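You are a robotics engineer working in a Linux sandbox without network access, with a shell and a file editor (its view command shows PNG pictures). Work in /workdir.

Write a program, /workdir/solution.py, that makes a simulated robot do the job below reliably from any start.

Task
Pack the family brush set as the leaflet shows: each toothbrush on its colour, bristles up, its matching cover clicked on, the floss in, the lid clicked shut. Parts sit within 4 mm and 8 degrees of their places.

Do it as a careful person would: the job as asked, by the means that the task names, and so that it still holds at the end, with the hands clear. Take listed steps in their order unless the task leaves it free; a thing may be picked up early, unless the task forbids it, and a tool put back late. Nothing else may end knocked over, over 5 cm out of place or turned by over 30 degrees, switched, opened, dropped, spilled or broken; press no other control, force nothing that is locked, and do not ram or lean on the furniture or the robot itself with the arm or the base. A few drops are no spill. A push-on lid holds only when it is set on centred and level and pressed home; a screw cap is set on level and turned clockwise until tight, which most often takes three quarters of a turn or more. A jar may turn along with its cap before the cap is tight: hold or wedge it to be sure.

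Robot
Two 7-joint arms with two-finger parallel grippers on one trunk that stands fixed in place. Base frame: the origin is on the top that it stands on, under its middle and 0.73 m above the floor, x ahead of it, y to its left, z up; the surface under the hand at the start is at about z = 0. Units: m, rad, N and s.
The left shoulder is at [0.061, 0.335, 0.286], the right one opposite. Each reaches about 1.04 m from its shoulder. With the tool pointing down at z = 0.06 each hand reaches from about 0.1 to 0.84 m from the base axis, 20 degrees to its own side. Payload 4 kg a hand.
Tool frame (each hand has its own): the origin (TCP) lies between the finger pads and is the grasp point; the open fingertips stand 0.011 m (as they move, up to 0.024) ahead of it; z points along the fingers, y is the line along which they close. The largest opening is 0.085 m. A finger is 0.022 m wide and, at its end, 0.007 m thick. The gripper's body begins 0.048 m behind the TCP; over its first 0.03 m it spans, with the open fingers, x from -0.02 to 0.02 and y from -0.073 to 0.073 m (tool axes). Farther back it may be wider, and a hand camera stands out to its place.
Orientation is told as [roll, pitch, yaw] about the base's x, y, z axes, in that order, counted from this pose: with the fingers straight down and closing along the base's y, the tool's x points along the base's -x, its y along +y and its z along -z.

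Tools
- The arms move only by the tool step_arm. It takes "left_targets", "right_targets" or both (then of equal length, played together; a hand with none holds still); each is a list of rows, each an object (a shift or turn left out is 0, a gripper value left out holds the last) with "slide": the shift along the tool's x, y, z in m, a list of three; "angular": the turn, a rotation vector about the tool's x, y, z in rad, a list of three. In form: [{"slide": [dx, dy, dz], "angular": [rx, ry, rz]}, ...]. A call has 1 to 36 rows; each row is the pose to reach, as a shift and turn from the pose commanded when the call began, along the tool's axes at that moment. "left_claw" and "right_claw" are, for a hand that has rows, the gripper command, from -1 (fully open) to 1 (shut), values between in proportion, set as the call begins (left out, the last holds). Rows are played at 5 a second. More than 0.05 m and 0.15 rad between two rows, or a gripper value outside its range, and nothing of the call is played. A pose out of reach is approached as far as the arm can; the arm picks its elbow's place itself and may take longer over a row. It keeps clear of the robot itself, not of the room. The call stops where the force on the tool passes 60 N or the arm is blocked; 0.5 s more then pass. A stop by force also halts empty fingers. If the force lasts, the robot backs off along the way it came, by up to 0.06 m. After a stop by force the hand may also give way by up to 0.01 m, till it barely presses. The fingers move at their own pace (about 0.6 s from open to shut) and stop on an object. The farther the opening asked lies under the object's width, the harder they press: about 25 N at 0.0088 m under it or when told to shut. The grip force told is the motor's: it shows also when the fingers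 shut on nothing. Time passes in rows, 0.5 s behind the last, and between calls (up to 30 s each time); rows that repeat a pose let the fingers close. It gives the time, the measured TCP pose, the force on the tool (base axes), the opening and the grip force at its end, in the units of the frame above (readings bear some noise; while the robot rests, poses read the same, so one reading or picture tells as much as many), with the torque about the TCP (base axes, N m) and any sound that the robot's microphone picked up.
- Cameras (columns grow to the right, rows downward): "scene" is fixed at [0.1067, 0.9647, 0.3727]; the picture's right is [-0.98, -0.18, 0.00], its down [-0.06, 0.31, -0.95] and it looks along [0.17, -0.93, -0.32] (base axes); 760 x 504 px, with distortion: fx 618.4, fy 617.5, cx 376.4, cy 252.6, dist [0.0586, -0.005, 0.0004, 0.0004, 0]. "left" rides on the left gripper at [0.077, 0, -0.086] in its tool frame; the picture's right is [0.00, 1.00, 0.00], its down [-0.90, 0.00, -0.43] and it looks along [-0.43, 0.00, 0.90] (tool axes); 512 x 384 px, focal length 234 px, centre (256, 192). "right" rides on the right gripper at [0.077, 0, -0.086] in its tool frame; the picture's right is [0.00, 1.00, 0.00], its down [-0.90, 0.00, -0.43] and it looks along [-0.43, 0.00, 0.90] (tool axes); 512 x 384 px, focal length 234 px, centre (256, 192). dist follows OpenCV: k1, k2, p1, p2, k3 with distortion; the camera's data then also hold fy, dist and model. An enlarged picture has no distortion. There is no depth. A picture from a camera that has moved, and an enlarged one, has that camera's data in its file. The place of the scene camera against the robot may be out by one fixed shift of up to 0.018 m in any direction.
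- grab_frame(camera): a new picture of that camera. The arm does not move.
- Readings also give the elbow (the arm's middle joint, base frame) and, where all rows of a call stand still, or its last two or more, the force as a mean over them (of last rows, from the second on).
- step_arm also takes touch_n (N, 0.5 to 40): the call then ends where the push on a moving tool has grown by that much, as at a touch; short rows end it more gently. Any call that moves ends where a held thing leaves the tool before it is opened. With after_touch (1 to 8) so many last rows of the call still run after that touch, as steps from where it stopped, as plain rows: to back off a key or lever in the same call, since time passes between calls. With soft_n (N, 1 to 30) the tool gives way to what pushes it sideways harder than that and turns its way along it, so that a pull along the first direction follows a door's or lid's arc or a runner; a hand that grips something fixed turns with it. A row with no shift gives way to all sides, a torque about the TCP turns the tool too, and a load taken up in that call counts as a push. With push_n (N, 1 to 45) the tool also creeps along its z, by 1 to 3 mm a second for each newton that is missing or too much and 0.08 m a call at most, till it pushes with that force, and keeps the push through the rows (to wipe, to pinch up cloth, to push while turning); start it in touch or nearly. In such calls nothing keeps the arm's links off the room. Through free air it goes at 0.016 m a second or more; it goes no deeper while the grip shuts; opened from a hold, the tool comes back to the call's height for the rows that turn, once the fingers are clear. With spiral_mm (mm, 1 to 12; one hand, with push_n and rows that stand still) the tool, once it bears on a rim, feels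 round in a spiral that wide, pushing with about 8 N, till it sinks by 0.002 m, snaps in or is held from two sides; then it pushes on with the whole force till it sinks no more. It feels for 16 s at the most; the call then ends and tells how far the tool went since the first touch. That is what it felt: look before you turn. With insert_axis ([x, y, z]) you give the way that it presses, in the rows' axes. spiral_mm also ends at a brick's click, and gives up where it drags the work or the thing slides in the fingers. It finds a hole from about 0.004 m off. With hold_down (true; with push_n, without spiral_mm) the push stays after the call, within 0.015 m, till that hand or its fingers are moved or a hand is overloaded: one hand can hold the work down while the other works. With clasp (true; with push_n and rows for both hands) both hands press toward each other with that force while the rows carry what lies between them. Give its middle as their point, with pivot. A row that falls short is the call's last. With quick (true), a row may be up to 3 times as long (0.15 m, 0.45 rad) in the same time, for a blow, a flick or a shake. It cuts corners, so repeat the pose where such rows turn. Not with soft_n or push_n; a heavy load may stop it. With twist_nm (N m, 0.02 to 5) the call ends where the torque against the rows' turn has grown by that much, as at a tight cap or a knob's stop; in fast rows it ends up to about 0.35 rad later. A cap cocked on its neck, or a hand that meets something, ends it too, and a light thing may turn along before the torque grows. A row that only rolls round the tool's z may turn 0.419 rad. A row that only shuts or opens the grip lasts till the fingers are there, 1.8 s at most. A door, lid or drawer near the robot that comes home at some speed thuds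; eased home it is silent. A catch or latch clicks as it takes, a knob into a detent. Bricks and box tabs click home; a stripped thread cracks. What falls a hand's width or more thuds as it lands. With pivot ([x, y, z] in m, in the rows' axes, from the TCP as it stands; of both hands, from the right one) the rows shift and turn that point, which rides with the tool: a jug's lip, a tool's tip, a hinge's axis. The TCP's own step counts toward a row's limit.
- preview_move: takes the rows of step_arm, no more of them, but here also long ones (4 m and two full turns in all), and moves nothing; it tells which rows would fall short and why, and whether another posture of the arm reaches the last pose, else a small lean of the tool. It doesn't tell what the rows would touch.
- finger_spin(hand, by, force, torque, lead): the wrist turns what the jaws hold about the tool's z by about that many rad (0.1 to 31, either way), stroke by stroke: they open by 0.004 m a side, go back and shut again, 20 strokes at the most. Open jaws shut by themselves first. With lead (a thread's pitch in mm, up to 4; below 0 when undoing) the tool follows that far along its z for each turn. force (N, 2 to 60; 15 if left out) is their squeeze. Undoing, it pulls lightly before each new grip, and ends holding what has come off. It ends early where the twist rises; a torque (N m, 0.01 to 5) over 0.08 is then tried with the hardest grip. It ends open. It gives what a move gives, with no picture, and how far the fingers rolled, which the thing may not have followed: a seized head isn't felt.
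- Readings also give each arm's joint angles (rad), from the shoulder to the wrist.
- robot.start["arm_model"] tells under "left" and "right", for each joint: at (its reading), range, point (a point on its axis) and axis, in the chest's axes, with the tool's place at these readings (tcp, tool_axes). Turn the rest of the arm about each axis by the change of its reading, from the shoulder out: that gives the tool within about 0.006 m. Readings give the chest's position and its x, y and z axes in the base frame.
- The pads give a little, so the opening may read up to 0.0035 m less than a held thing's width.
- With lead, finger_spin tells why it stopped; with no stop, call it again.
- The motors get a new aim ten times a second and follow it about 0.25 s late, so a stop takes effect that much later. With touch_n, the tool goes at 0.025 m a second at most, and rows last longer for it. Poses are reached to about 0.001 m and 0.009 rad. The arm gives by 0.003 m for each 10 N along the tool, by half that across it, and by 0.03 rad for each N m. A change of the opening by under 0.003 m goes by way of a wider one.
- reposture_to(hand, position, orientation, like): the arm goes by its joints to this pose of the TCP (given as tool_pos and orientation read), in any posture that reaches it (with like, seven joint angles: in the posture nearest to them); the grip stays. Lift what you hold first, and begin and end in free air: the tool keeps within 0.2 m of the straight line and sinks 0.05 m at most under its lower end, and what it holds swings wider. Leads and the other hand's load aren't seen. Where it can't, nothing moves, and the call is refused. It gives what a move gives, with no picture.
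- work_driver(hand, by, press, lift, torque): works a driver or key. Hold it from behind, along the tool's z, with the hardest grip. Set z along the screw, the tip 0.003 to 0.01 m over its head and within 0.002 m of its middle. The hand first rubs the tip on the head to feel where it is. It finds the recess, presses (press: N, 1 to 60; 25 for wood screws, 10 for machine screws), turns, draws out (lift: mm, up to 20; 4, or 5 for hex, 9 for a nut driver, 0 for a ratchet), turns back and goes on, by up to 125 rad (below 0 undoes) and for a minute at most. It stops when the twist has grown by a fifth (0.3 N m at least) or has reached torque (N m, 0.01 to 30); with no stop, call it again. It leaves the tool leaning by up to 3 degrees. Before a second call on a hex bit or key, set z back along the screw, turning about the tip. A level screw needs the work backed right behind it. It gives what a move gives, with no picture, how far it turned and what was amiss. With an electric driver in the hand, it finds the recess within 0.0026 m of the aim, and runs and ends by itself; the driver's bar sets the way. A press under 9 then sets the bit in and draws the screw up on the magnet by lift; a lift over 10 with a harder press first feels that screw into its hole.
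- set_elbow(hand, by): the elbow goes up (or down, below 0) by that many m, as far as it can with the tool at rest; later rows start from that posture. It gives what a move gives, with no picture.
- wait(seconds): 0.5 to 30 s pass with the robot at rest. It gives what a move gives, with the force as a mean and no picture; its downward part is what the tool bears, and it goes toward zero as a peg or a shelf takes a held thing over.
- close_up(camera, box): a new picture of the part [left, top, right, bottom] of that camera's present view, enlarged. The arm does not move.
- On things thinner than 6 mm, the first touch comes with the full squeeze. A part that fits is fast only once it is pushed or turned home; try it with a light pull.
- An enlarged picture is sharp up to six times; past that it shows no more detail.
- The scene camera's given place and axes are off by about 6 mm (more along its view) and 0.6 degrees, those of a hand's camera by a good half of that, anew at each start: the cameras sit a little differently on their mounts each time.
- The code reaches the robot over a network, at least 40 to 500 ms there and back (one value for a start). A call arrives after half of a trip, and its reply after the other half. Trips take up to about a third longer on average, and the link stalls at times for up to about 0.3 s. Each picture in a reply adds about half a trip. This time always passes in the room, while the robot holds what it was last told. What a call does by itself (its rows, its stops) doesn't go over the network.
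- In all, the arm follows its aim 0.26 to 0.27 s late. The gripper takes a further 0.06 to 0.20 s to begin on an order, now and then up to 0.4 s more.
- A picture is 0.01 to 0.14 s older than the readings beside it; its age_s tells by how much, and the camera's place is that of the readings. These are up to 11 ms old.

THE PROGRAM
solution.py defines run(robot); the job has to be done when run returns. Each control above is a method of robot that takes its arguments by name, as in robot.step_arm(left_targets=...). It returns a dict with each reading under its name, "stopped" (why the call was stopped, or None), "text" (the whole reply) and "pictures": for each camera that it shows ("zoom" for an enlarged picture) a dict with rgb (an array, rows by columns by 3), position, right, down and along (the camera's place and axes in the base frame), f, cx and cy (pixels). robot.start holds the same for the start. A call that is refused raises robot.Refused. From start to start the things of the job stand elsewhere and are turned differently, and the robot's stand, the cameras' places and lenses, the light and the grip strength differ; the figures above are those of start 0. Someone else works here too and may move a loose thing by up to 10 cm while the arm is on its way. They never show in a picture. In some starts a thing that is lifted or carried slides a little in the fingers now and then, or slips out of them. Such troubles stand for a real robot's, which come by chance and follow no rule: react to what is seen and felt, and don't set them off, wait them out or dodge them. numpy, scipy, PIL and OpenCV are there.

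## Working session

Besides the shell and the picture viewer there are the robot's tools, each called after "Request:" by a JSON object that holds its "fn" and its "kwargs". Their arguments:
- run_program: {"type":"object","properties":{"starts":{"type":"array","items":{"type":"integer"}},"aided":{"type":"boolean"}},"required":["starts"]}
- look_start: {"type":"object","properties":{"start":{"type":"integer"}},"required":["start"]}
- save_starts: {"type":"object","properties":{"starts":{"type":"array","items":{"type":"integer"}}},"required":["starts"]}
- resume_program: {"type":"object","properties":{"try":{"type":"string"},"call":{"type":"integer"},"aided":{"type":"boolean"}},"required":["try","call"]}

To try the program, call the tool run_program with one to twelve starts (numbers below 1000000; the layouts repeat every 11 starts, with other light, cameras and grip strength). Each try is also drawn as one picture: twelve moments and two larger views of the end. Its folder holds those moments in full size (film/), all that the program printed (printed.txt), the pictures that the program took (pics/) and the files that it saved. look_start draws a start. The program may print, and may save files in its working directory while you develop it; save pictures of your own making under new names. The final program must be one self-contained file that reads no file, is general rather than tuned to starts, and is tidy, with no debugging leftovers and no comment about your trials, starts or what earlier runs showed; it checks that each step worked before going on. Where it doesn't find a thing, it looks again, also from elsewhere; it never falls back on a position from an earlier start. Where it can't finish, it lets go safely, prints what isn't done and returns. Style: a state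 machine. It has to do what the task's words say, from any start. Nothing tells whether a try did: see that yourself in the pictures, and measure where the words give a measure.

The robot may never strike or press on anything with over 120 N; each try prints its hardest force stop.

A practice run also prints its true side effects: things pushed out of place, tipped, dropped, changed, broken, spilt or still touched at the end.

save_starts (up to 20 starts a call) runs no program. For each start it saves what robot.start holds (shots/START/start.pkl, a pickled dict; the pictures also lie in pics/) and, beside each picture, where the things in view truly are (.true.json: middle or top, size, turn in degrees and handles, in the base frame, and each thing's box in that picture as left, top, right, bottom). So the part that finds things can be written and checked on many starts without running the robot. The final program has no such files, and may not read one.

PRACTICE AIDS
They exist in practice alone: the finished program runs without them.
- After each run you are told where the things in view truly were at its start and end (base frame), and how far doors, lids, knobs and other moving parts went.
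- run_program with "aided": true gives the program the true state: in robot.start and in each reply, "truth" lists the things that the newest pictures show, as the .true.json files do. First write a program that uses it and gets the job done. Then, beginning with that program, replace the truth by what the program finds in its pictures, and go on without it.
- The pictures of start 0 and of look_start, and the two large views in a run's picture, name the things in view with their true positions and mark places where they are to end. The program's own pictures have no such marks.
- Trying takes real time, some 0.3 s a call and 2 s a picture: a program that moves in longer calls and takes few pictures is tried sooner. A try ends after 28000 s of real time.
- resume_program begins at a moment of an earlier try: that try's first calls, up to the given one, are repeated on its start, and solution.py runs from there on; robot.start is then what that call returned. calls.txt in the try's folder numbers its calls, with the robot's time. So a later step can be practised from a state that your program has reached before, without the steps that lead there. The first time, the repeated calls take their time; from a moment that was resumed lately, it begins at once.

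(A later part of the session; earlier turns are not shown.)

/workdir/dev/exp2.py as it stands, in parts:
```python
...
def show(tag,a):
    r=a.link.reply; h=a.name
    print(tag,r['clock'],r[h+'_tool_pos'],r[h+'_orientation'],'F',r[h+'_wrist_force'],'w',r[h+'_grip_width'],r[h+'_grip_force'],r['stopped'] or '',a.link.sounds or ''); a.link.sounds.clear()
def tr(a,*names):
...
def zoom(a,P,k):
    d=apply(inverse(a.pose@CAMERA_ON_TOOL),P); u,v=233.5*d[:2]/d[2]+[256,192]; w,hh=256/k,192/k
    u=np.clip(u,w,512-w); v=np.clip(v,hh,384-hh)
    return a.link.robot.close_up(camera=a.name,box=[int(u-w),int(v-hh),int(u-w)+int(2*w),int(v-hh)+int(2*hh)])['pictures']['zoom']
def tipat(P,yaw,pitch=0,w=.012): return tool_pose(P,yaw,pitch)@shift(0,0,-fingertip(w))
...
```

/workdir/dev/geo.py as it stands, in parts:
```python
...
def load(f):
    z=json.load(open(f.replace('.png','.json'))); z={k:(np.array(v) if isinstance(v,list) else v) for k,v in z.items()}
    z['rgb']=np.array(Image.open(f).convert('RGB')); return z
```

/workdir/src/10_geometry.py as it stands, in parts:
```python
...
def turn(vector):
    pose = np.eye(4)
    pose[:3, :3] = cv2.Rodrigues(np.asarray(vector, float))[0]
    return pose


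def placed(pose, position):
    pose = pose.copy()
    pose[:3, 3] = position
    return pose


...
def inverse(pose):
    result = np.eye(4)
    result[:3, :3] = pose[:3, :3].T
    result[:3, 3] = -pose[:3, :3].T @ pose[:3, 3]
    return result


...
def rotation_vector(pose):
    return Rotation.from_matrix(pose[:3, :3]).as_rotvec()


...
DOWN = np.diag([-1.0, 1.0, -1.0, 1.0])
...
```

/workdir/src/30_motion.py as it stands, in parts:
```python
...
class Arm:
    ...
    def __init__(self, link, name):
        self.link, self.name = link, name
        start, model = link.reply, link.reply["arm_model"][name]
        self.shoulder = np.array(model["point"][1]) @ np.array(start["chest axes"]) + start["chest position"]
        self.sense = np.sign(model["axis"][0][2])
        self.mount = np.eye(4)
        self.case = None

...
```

View /tmp/m1.png

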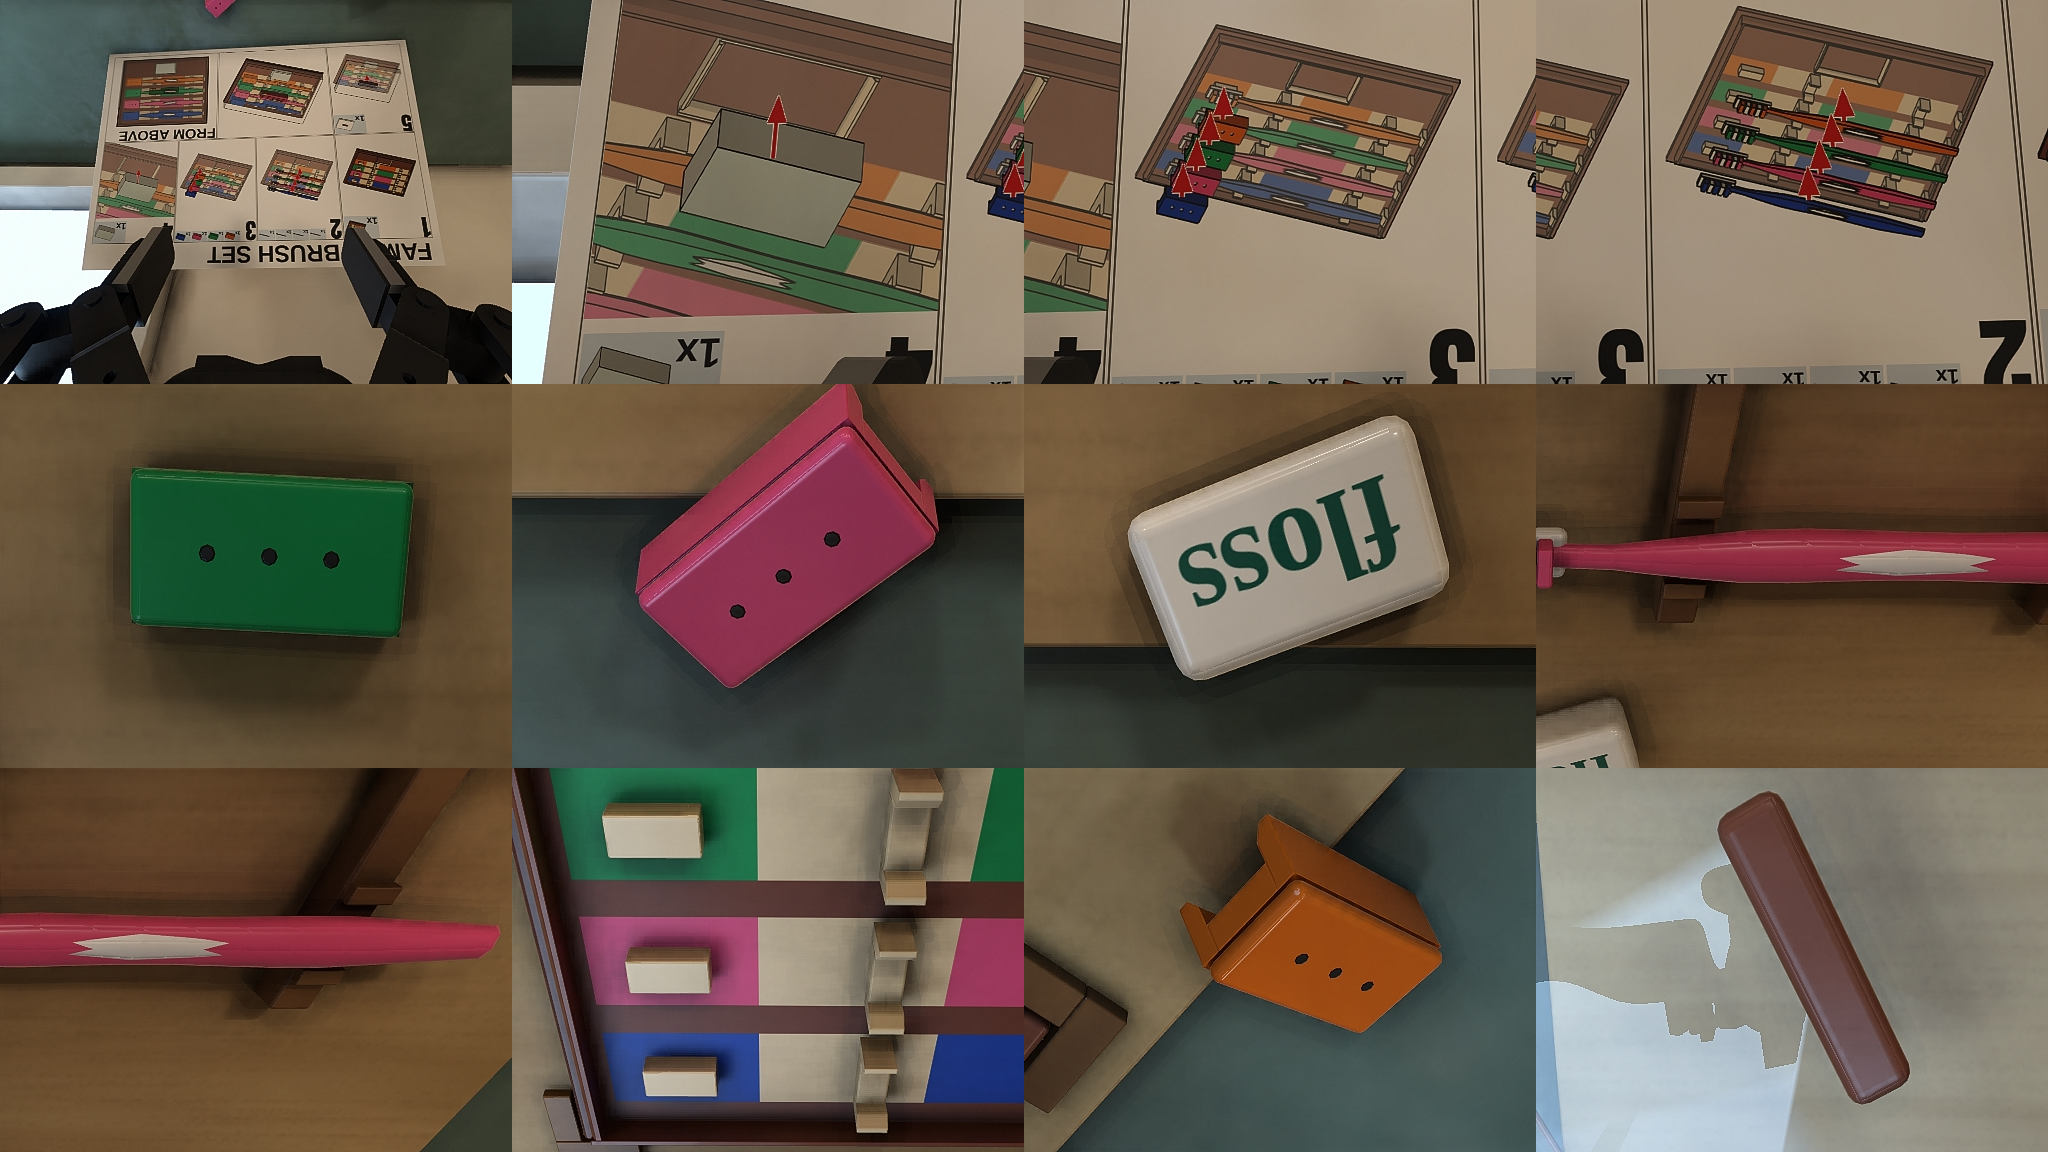

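View /tmp/m2.png

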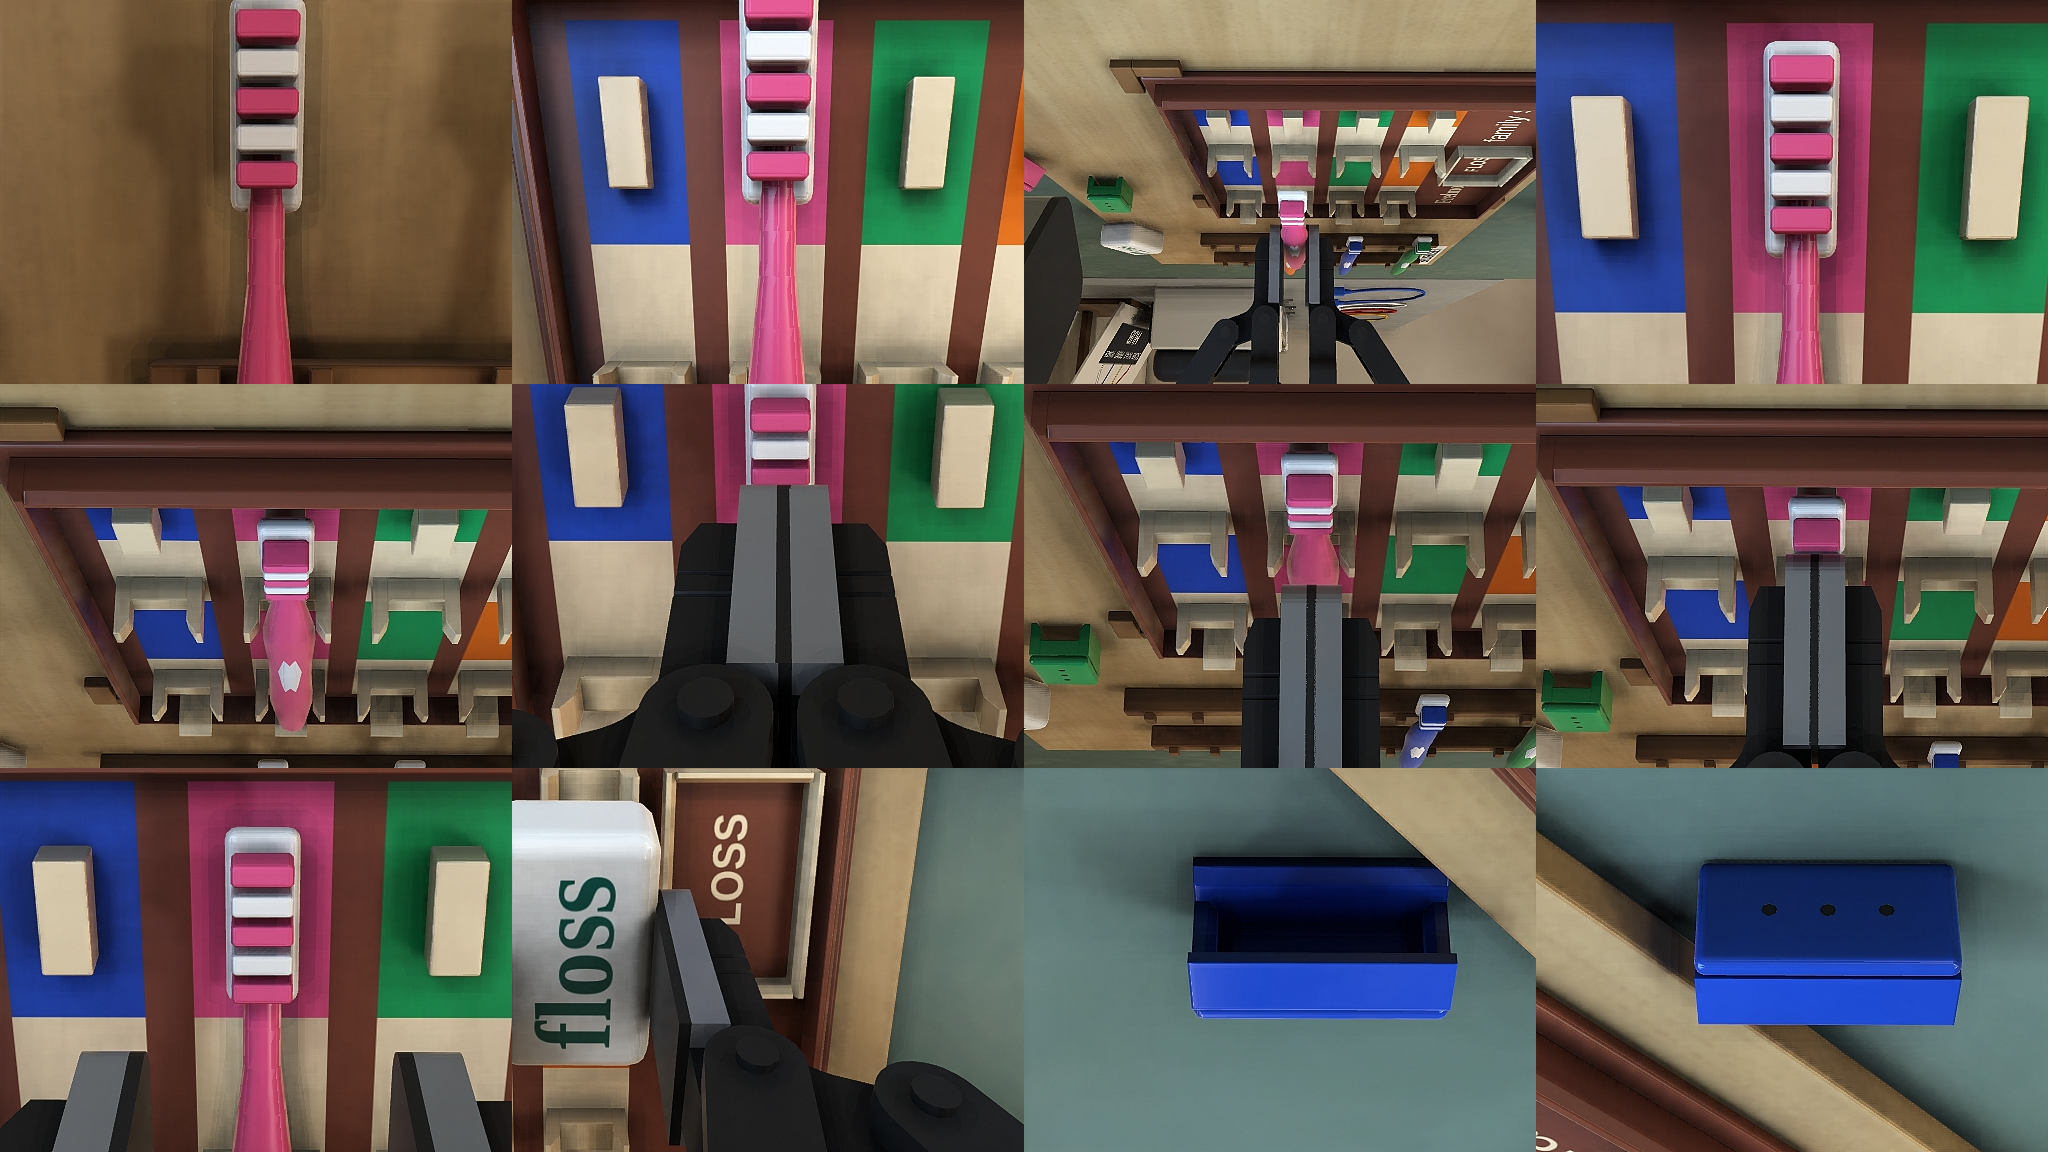

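```bash
cd /workdir && cat > /tmp/a.py <<'E'
import pickle,json,glob,numpy as np
exec(open('src/10_geometry.py').read())
np.set_printoptions(precision=4,suppress=True,linewidth=200)
for s in range(11):
    st=pickle.load(open(f'shots/{s}/start.pkl','rb'))
    out=[]
    for h in('left','right'):
        p=st['pictures'][h]
        T=placed(turn(Rotation.from_euler('xyz',st[h+'_orientation']).as_rotvec())@DOWN,st[h+'_tool_pos'])
        C=np.eye(4);C[:3,:3]=np.c_[p['right'],p['down'],p['along']];C[:3,3]=p['position']
        M=inverse(T)@C
        out+= [M[:3,3],M[:3,2],p['f'],p.get('dist'),st[h+'_tool_pos']]
    print(s,*out,st['chest position'])
print(st.keys(),p.keys())
for s in range(11):
    seen={}
    for f in glob.glob(f'shots/{s}/pics/*.true.json'):
        j=json.load(open(f)); j=j if isinstance(j,list) else j.get('things',j)
        for t in j: seen[t['name']]=t
    print(s,'; '.join(f"{n.replace(' head cover','C').replace('brush ','')[:8]} {t['centre']} {t['yaw']:.0f}/{t['tilt']}" for n,t in sorted(seen.items()) if 'tooth' not in n and 'board' not in n))
E
./py /tmp/a.py
```

```text
0 [ 0.0774  0.0007 -0.086 ] [-0.4302  0.0013  0.9027] 233.5 None [0.4517, 0.4686, 0.3091] [ 0.077  -0.0002 -0.0855] [-0.4299  0.0002  0.9029] 233.5 None [0.369, 0.0744, 0.3268] [0.0001, 0.0001, 0.2858]
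1 [ 0.0763 -0.0014 -0.0859] [-0.4312 -0.0005  0.9022] 233.5 None [0.4657, 0.5909, 0.2741] [ 0.0765 -0.0001 -0.0853] [-0.4308 -0.0004  0.9025] 233.5 None [0.4517, 0.0869, 0.2996] [0.0, -0.0001, 0.2857]
2 [ 0.0778  0.     -0.0861] [-0.431   0.002   0.9024] 233.5 None [0.4487, 0.4619, 0.3399] [ 0.0769 -0.0004 -0.0854] [-0.4319  0.0006  0.9019] 233.5 None [0.3754, 0.0254, 0.3206] [0.0, 0.0001, 0.286]
3 [ 0.0775 -0.0005 -0.0859] [-0.4292  0.0001  0.9032] 233.5 None [0.4863, 0.3955, 0.2479] [ 0.077   0.0003 -0.0855] [-0.4293 -0.0003  0.9033] 233.5 None [0.3727, -0.0512, 0.3334] [0.0001, -0.0001, 0.2858]
4 [ 0.0769 -0.0009 -0.0862] [-0.4279 -0.0001  0.9038] 233.5 None [0.4276, 0.4471, 0.2716] [ 0.0765  0.0003 -0.0858] [-0.4288 -0.0024  0.9035] 233.5 None [0.3748, 0.0326, 0.3432] [0.0, 0.0002, 0.2859]
5 [ 0.0766  0.0011 -0.086 ] [-0.4301 -0.0023  0.9027] 233.5 None [0.4376, 0.5514, 0.3278] [ 0.0767 -0.0004 -0.0859] [-0.4296 -0.0023  0.903 ] 233.5 None [0.3715, 0.06, 0.2933] [-0.0002, 0.0001, 0.286]
6 [ 0.0772 -0.0006 -0.0863] [-0.4311 -0.0008  0.9023] 233.5 None [0.442, 0.5668, 0.3394] [ 0.0766 -0.0001 -0.0858] [-0.4313 -0.0003  0.9022] 233.5 None [0.3759, -0.0065, 0.3367] [0.0001, 0.0001, 0.2858]
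7 [ 0.0778  0.0002 -0.0861] [-0.4302  0.0009  0.9027] 233.5 None [0.4324, 0.5387, 0.3206] [ 0.077  -0.0002 -0.0854] [-0.4311  0.0011  0.9024] 233.5 None [0.3766, 0.0056, 0.3275] [0.0001, 0.0001, 0.2857]
8 [ 0.0767  0.0009 -0.0857] [-0.4303  0.0002  0.9027] 233.5 None [0.3788, 0.5469, 0.3281] [ 0.0772 -0.0001 -0.0852] [-0.4311 -0.0008  0.9023] 233.5 None [0.373, 0.0492, 0.3317] [0.0001, 0.0001, 0.2859]
9 [ 0.0776  0.0006 -0.086 ] [-0.4276  0.0007  0.9039] 233.5 None [0.4019, 0.5868, 0.3542] [ 0.0768 -0.0003 -0.0857] [-0.4279  0.0012  0.9038] 233.5 None [0.3747, 0.0326, 0.2739] [-0.0001, 0.0001, 0.2858]
10 [ 0.0759  0.0002 -0.086 ] [-0.4313  0.0003  0.9022] 233.5 None [0.4147, 0.4668, 0.3432] [ 0.0771  0.0001 -0.0856] [-0.4311  0.0002  0.9023] 233.5 None [0.4524, 0.0829, 0.3124] [0.0001, -0.0, 0.286]
dict_keys(['stopped', 'text', 'clock', 'left_tool_pos', 'left_orientation', 'left_wrist_force', 'left_wrist_torque', 'left_grip_width', 'left_grip_force', 'left_joint angles', 'left_elbow', 'right_tool_pos', 'right_orientation', 'right_wrist_force', 'right_wrist_torque', 'right_grip_width', 'right_grip_force', 'right_joint angles', 'right_elbow', 'chest position', 'chest axes', 'pictures', 'arm_model']) dict_keys(['position', 'right', 'down', 'along', 'f', 'cx', 'cy', 'age_s', 'rgb'])
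0 blueC [0.149, 0.122, 0.01] 140/90; case [0.275, 0.17, 0.019] -90/0; case lid [0.345, -0.161, 0.032] 28/0; set leaf [0.606, 0.216, 0.133] -87/0; floss di [0.433, 0.367, 0.019] -70/0; greenC [0.417, 0.235, 0.017] 87/0; orangeC [0.164, 0.023, 0.015] 177/28; pinkC [0.456, 0.17, 0.015] 127/27
1 blueC [0.42, 0.084, 0.017] 29/0; case [0.275, 0.17, 0.019] -90/0; case lid [0.331, -0.159, 0.032] 30/0; set leaf [0.603, 0.283, 0.133] -88/0; floss di [0.085, 0.231, 0.009] -175/0; greenC [0.281, 0.304, 0.017] -176/0; orangeC [0.428, 0.422, 0.017] 103/0; pinkC [0.455, 0.171, 0.015] 133/28; slip pri [0.425, 0.94, 0.064] -90/0
2 blueC [0.154, -0.023, 0.007] 69/0; blue plu [0.258, 0.672, 0.006] -90/90; case [0.275, -0.03, 0.019] -90/0; case lid [0.359, -0.33, 0.032] 94/0; set leaf [0.612, -0.035, 0.133] -92/0; floss di [0.47, 0.226, 0.015] 39/13; greenC [0.456, 0.048, 0.015] -33/25; orangeC [0.447, -0.151, 0.017] 132/0; pinkC [0.128, 0.198, 0.007] 133/0; slip pri [0.425, 0.74, 0.064] -90/0
3 blueC [0.455, -0.054, 0.015] -135/28; blue plu [0.258, 0.672, 0.006] -90/90; case [0.275, -0.03, 0.019] -90/0; case lid [0.248, -0.38, 0.03] -164/4; set leaf [0.603, 0.039, 0.133] -94/0; greenC [0.465, -0.226, 0.01] 110/90; orangeC [0.466, 0.199, 0.01] 102/90; pinkC [0.386, -0.226, 0.017] 69/0; slip pri [0.425, 0.74, 0.064] -90/0
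4 blueC [0.184, -0.071, 0.017] 43/0; case [0.275, 0.07, 0.019] -90/0; case lid [0.331, -0.205, 0.032] 104/0; set leaf [0.606, 0.052, 0.133] -91/0; floss di [0.413, 0.322, 0.019] -21/0; greenC [0.399, -0.046, 0.017] -47/0; orangeC [0.428, 0.073, 0.017] -22/0; pinkC [0.41, 0.134, 0.017] -144/0; slip pri [0.425, 0.84, 0.064] -90/0
5 blue plu [0.258, 0.772, 0.006] -90/90; case [0.275, 0.07, 0.019] -90/0; case lid [0.36, -0.22, 0.032] -85/0; set leaf [0.61, 0.059, 0.133] -90/0; floss di [0.161, 0.242, 0.017] -150/17; greenC [0.334, 0.209, 0.017] -13/0; orangeC [0.466, 0.192, 0.011] -65/36; pinkC [0.181, 0.354, 0.017] -69/0; slip pri [0.425, 0.84, 0.064] -90/0
6 blueC [0.462, 0.006, 0.01] -82/90; blue plu [0.258, 0.672, 0.006] -90/90; case [0.275, -0.03, 0.019] -90/0; case lid [0.337, -0.358, 0.032] 66/0; set leaf [0.591, -0.004, 0.133] -89/0; floss di [0.416, 0.274, 0.019] 133/0; greenC [0.33, -0.168, 0.017] -31/0; orangeC [0.144, -0.112, 0.007] -50/0; pinkC [0.136, 0.041, 0.007] 64/0; slip pri [0.425, 0.74, 0.064] -90/0
7 blueC [0.411, 0.175, 0.013] 35/20; case [0.225, 0.12, 0.019] -90/0; case lid [0.193, -0.116, 0.032] -169/0; set leaf [0.557, 0.148, 0.133] -87/0; floss di [0.382, 0.339, 0.019] -115/0; greenC [0.414, 0.127, 0.011] -44/36; orangeC [0.372, 0.456, 0.017] -44/0; pinkC [0.359, -0.025, 0.017] 151/0; slip pri [0.375, 0.89, 0.064] -90/0
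8 blueC [0.412, 0.31, 0.017] -88/0; blue plu [0.258, 0.772, 0.006] -90/90; case [0.275, 0.07, 0.019] -90/0; case lid [0.244, -0.273, 0.031] 80/4; set leaf [0.61, 0.146, 0.133] -90/0; floss di [0.461, 0.148, 0.016] -103/22; greenC [0.456, -0.058, 0.015] 45/26; orangeC [0.439, -0.141, 0.017] -4/0; pinkC [0.418, 0.415, 0.017] -43/0; slip pri [0.425, 0.84, 0.064] -90/0
9 blueC [0.389, 0.308, 0.017] 94/0; case [0.275, 0.17, 0.019] -90/0; case lid [0.241, -0.113, 0.032] -15/0; set leaf [0.598, 0.207, 0.133] -94/0; floss di [0.108, 0.106, 0.009] 70/0; greenC [0.398, -0.014, 0.017] -116/0; orangeC [0.418, -0.081, 0.017] 27/0; pinkC [0.435, 0.349, 0.017] 7/0
10 blueC [0.229, -0.144, 0.017] 131/0; case [0.275, 0.17, 0.019] -90/0; case lid [0.358, -0.119, 0.032] -89/0; set leaf [0.613, 0.218, 0.133] -90/0; floss di [0.172, 0.471, 0.019] 107/0; greenC [0.435, 0.388, 0.017] -12/0; orangeC [0.302, 0.038, 0.017] -13/0; pinkC [0.465, 0.446, 0.011] -60/36
```

```bash
cd /workdir && cat > /tmp/a.py <<'E'
import pickle,json,glob,numpy as np
exec(open('src/10_geometry.py').read())
np.set_printoptions(precision=2,suppress=True,linewidth=200)
log=pickle.load(open('runs/004_start0/log.pkl','rb'))
print(type(log),type(log[0]),[type(x) for x in (log[0].values() if isinstance(log[0],dict) else log[0])])
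N=np.array([[0, -0.9029, -0.4299, 0.077], [1, 0, 0, 0], [0, -0.4299, 0.9029, -0.086], [0, 0, 0, 1]])
for e in log:
    h,cmd,pose,p=(e['h'],e['cmd'],e['pose'],e['pic']) if isinstance(e,dict) else e
    C=np.eye(4);C[:3,:3]=np.c_[p['right'],p['down'],p['along']];C[:3,3]=p['position']
    if not isinstance(pose,np.ndarray): 
        T=np.eye(4);T[:3,3]=pose[0];T[:3,:3]=pose[1] if isinstance(pose[1],np.ndarray) else pose[1].as_matrix(); pose=T
    D=inverse(pose)@C@inverse(N)
    print(h,pose[:3,3]*1e3,D[:3,3]*1e3,rotation_vector(D)*1e3,p['position'],p['along'].tolist() if hasattr(p['along'],'tolist') else p['along'])
E
./py /tmp/a.py; ./py -c "
import json;print([t for t in json.load(open('/workdir/shots/2/pics/'+__import__('os').listdir('/workdir/shots/2/pics')[0].split('.')[0]+'.true.json'))][:3])"; grep -h -A12 "slip pri" shots/2/pics/*.true.json | head -30 | cut -c1-300
```

```text
<class 'list'> <class 'tuple'> [<class 'str'>, <class 'tuple'>, <class 'tuple'>, <class 'dict'>]
right [308.5 170.1 224.9] [-0.41 -0.4   0.39] [-0.7  -0.13 -1.21] [0.23 0.17 0.31] [0.43, 0.0003, -0.9028]
right [277.8 129.4 175.8] [-0.55 -0.31  0.37] [ 1.06 -0.43 -0.2 ] [0.27 0.21 0.26] [0.0273, -0.4294, -0.9027]
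right [277.8 129.4 175.8] [-0.56 -0.31  0.44] [ 1.16 -0.69 -0.39] [0.27 0.21 0.26] [0.0273, -0.4296, -0.9025]
right [277.8 129.4 175.8] [-0.56 -0.31  0.45] [ 1.16 -0.67 -0.39] [0.27 0.21 0.26] [0.0273, -0.4296, -0.9026]
right [282.9  63.2 141.8] [-0.61 -0.1   0.49] [ 0.81  0.2  -0.34] [0.28 0.09 0.25] [-0.0009, 0.0048, -1.0]
right [282.9  63.2 141.8] [-0.62 -0.21  0.49] [ 0.95  0.1  -0.27] [0.28 0.09 0.25] [-0.001, 0.0047, -1.0]
right [282.9  63.2 141.8] [-0.62 -0.21  0.49] [ 0.9   0.1  -0.29] [0.28 0.09 0.25] [-0.001, 0.0047, -1.0]
right [234.7 163.5 174.8] [-0.38 -0.08  0.14] [ 0.19  0.06 -0.4 ] [0.31 0.17 0.26] [-0.4231, -0.0585, -0.9042]
right [234.7 163.5 174.8] [-0.37 -0.09 -0.06] [ 0.49  0.17 -0.6 ] [0.31 0.17 0.26] [-0.423, -0.0583, -0.9042]
right [234.7 163.5 174.8] [-0.37 -0.09 -0.06] [ 0.51  0.18 -0.69] [0.31 0.17 0.26] [-0.423, -0.0583, -0.9042]
right [291.6 173.5 180. ] [-0.11 -0.01  0.51] [ 0.97 -0.4  -0.57] [0.39 0.19 0.23] [-0.7059, -0.1, -0.7011]
right [291.6 173.5 180. ] [-0.22 -0.03  0.47] [ 1.08 -0.22 -0.61] [0.39 0.19 0.23] [-0.7058, -0.0999, -0.7013]
right [291.6 173.5 180. ] [-0.22 -0.02  0.47] [ 0.97 -0.22 -0.66] [0.39 0.19 0.23] [-0.7058, -0.1, -0.7013]
right [262.3 209.7 175.1] [-0.3   0.26  0.35] [-1.92 -2.63 -1.09] [0.29 0.14 0.26] [-0.1326, 0.4095, -0.9026]
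right [246.3 257.5  94. ] [-0.51 -0.05  0.62] [-1.84 -1.61 -1.23] [0.26 0.23 0.2 ] [0.0026, -0.0034, -1.0]
left [278.1 129.5 175.4] [ 0.2  -0.74  0.1 ] [0.29 0.34 0.96] [0.27 0.21 0.26] [0.0276, -0.4315, -0.9017]
left [282.3  63.  140.9] [ 0.96 -0.62  0.05] [ 1.46 -0.08 -0.26] [0.28 0.1  0.25] [-0.0016, 0.0055, -1.0]
left [234.7 164.1 176.2] [-1.04 -0.76  0.06] [ 1.59 -1.83  1.19] [0.31 0.18 0.26] [-0.4277, -0.0572, -0.9021]
left [292.1 172.1 180.4] [-0.54 -0.92  0.04] [ 0.78 -0.29  0.73] [0.39 0.19 0.23] [-0.708, -0.0999, -0.6991]
left [274.6 211.  175.7] [-1.    0.81  0.21] [-0.63 -2.68 -0.4 ] [0.27 0.14 0.26] [-0.006, 0.4287, -0.9035]
left [273.5 261.3  93.8] [-1.27  0.8  -0.54] [-0.65 -2.23 -0.31] [0.27 0.23 0.2 ] [-0.0007, -0.0034, -1.0]
['time_s', 'things']
{"time_s": 0.0, "things": [{"name": "blue toothbrush", "centre": [0.265, 0.229, 0.026], "size": [0.181, 0.012, 0.011], "yaw": -90.0, "tilt": 0, "foot_top_z": [0.02, 0.031]}, {"name": "pink toothbrush", "centre": [0.365, 0.229, 0.026], "size": [0.181, 0.012, 0.011], "yaw": -90.0, "tilt": 0, "foot_top
--
{"time_s": 0.0, "things": [{"name": "blue toothbrush", "centre": [0.265, 0.229, 0.026], "size": [0.181, 0.012, 0.011], "yaw": -90.0, "tilt": 0, "foot_top_z": [0.02, 0.031], "box": [338, 48, 470, 58]}, {"name": "pink toothbrush", "centre": [0.365, 0.229, 0.026], "size": [0.181, 0.012, 0.011], "yaw": 
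--
{"time_s": 0.0, "things": [{"name": "blue toothbrush", "centre": [0.265, 0.229, 0.026], "size": [0.181, 0.012, 0.011], "yaw": -90.0, "tilt": 0, "foot_top_z": [0.02, 0.031], "box": [317, 325, 364, 407]}, {"name": "pink toothbrush", "centre": [0.365, 0.229, 0.026], "size": [0.181, 0.012, 0.011], "yaw"
```

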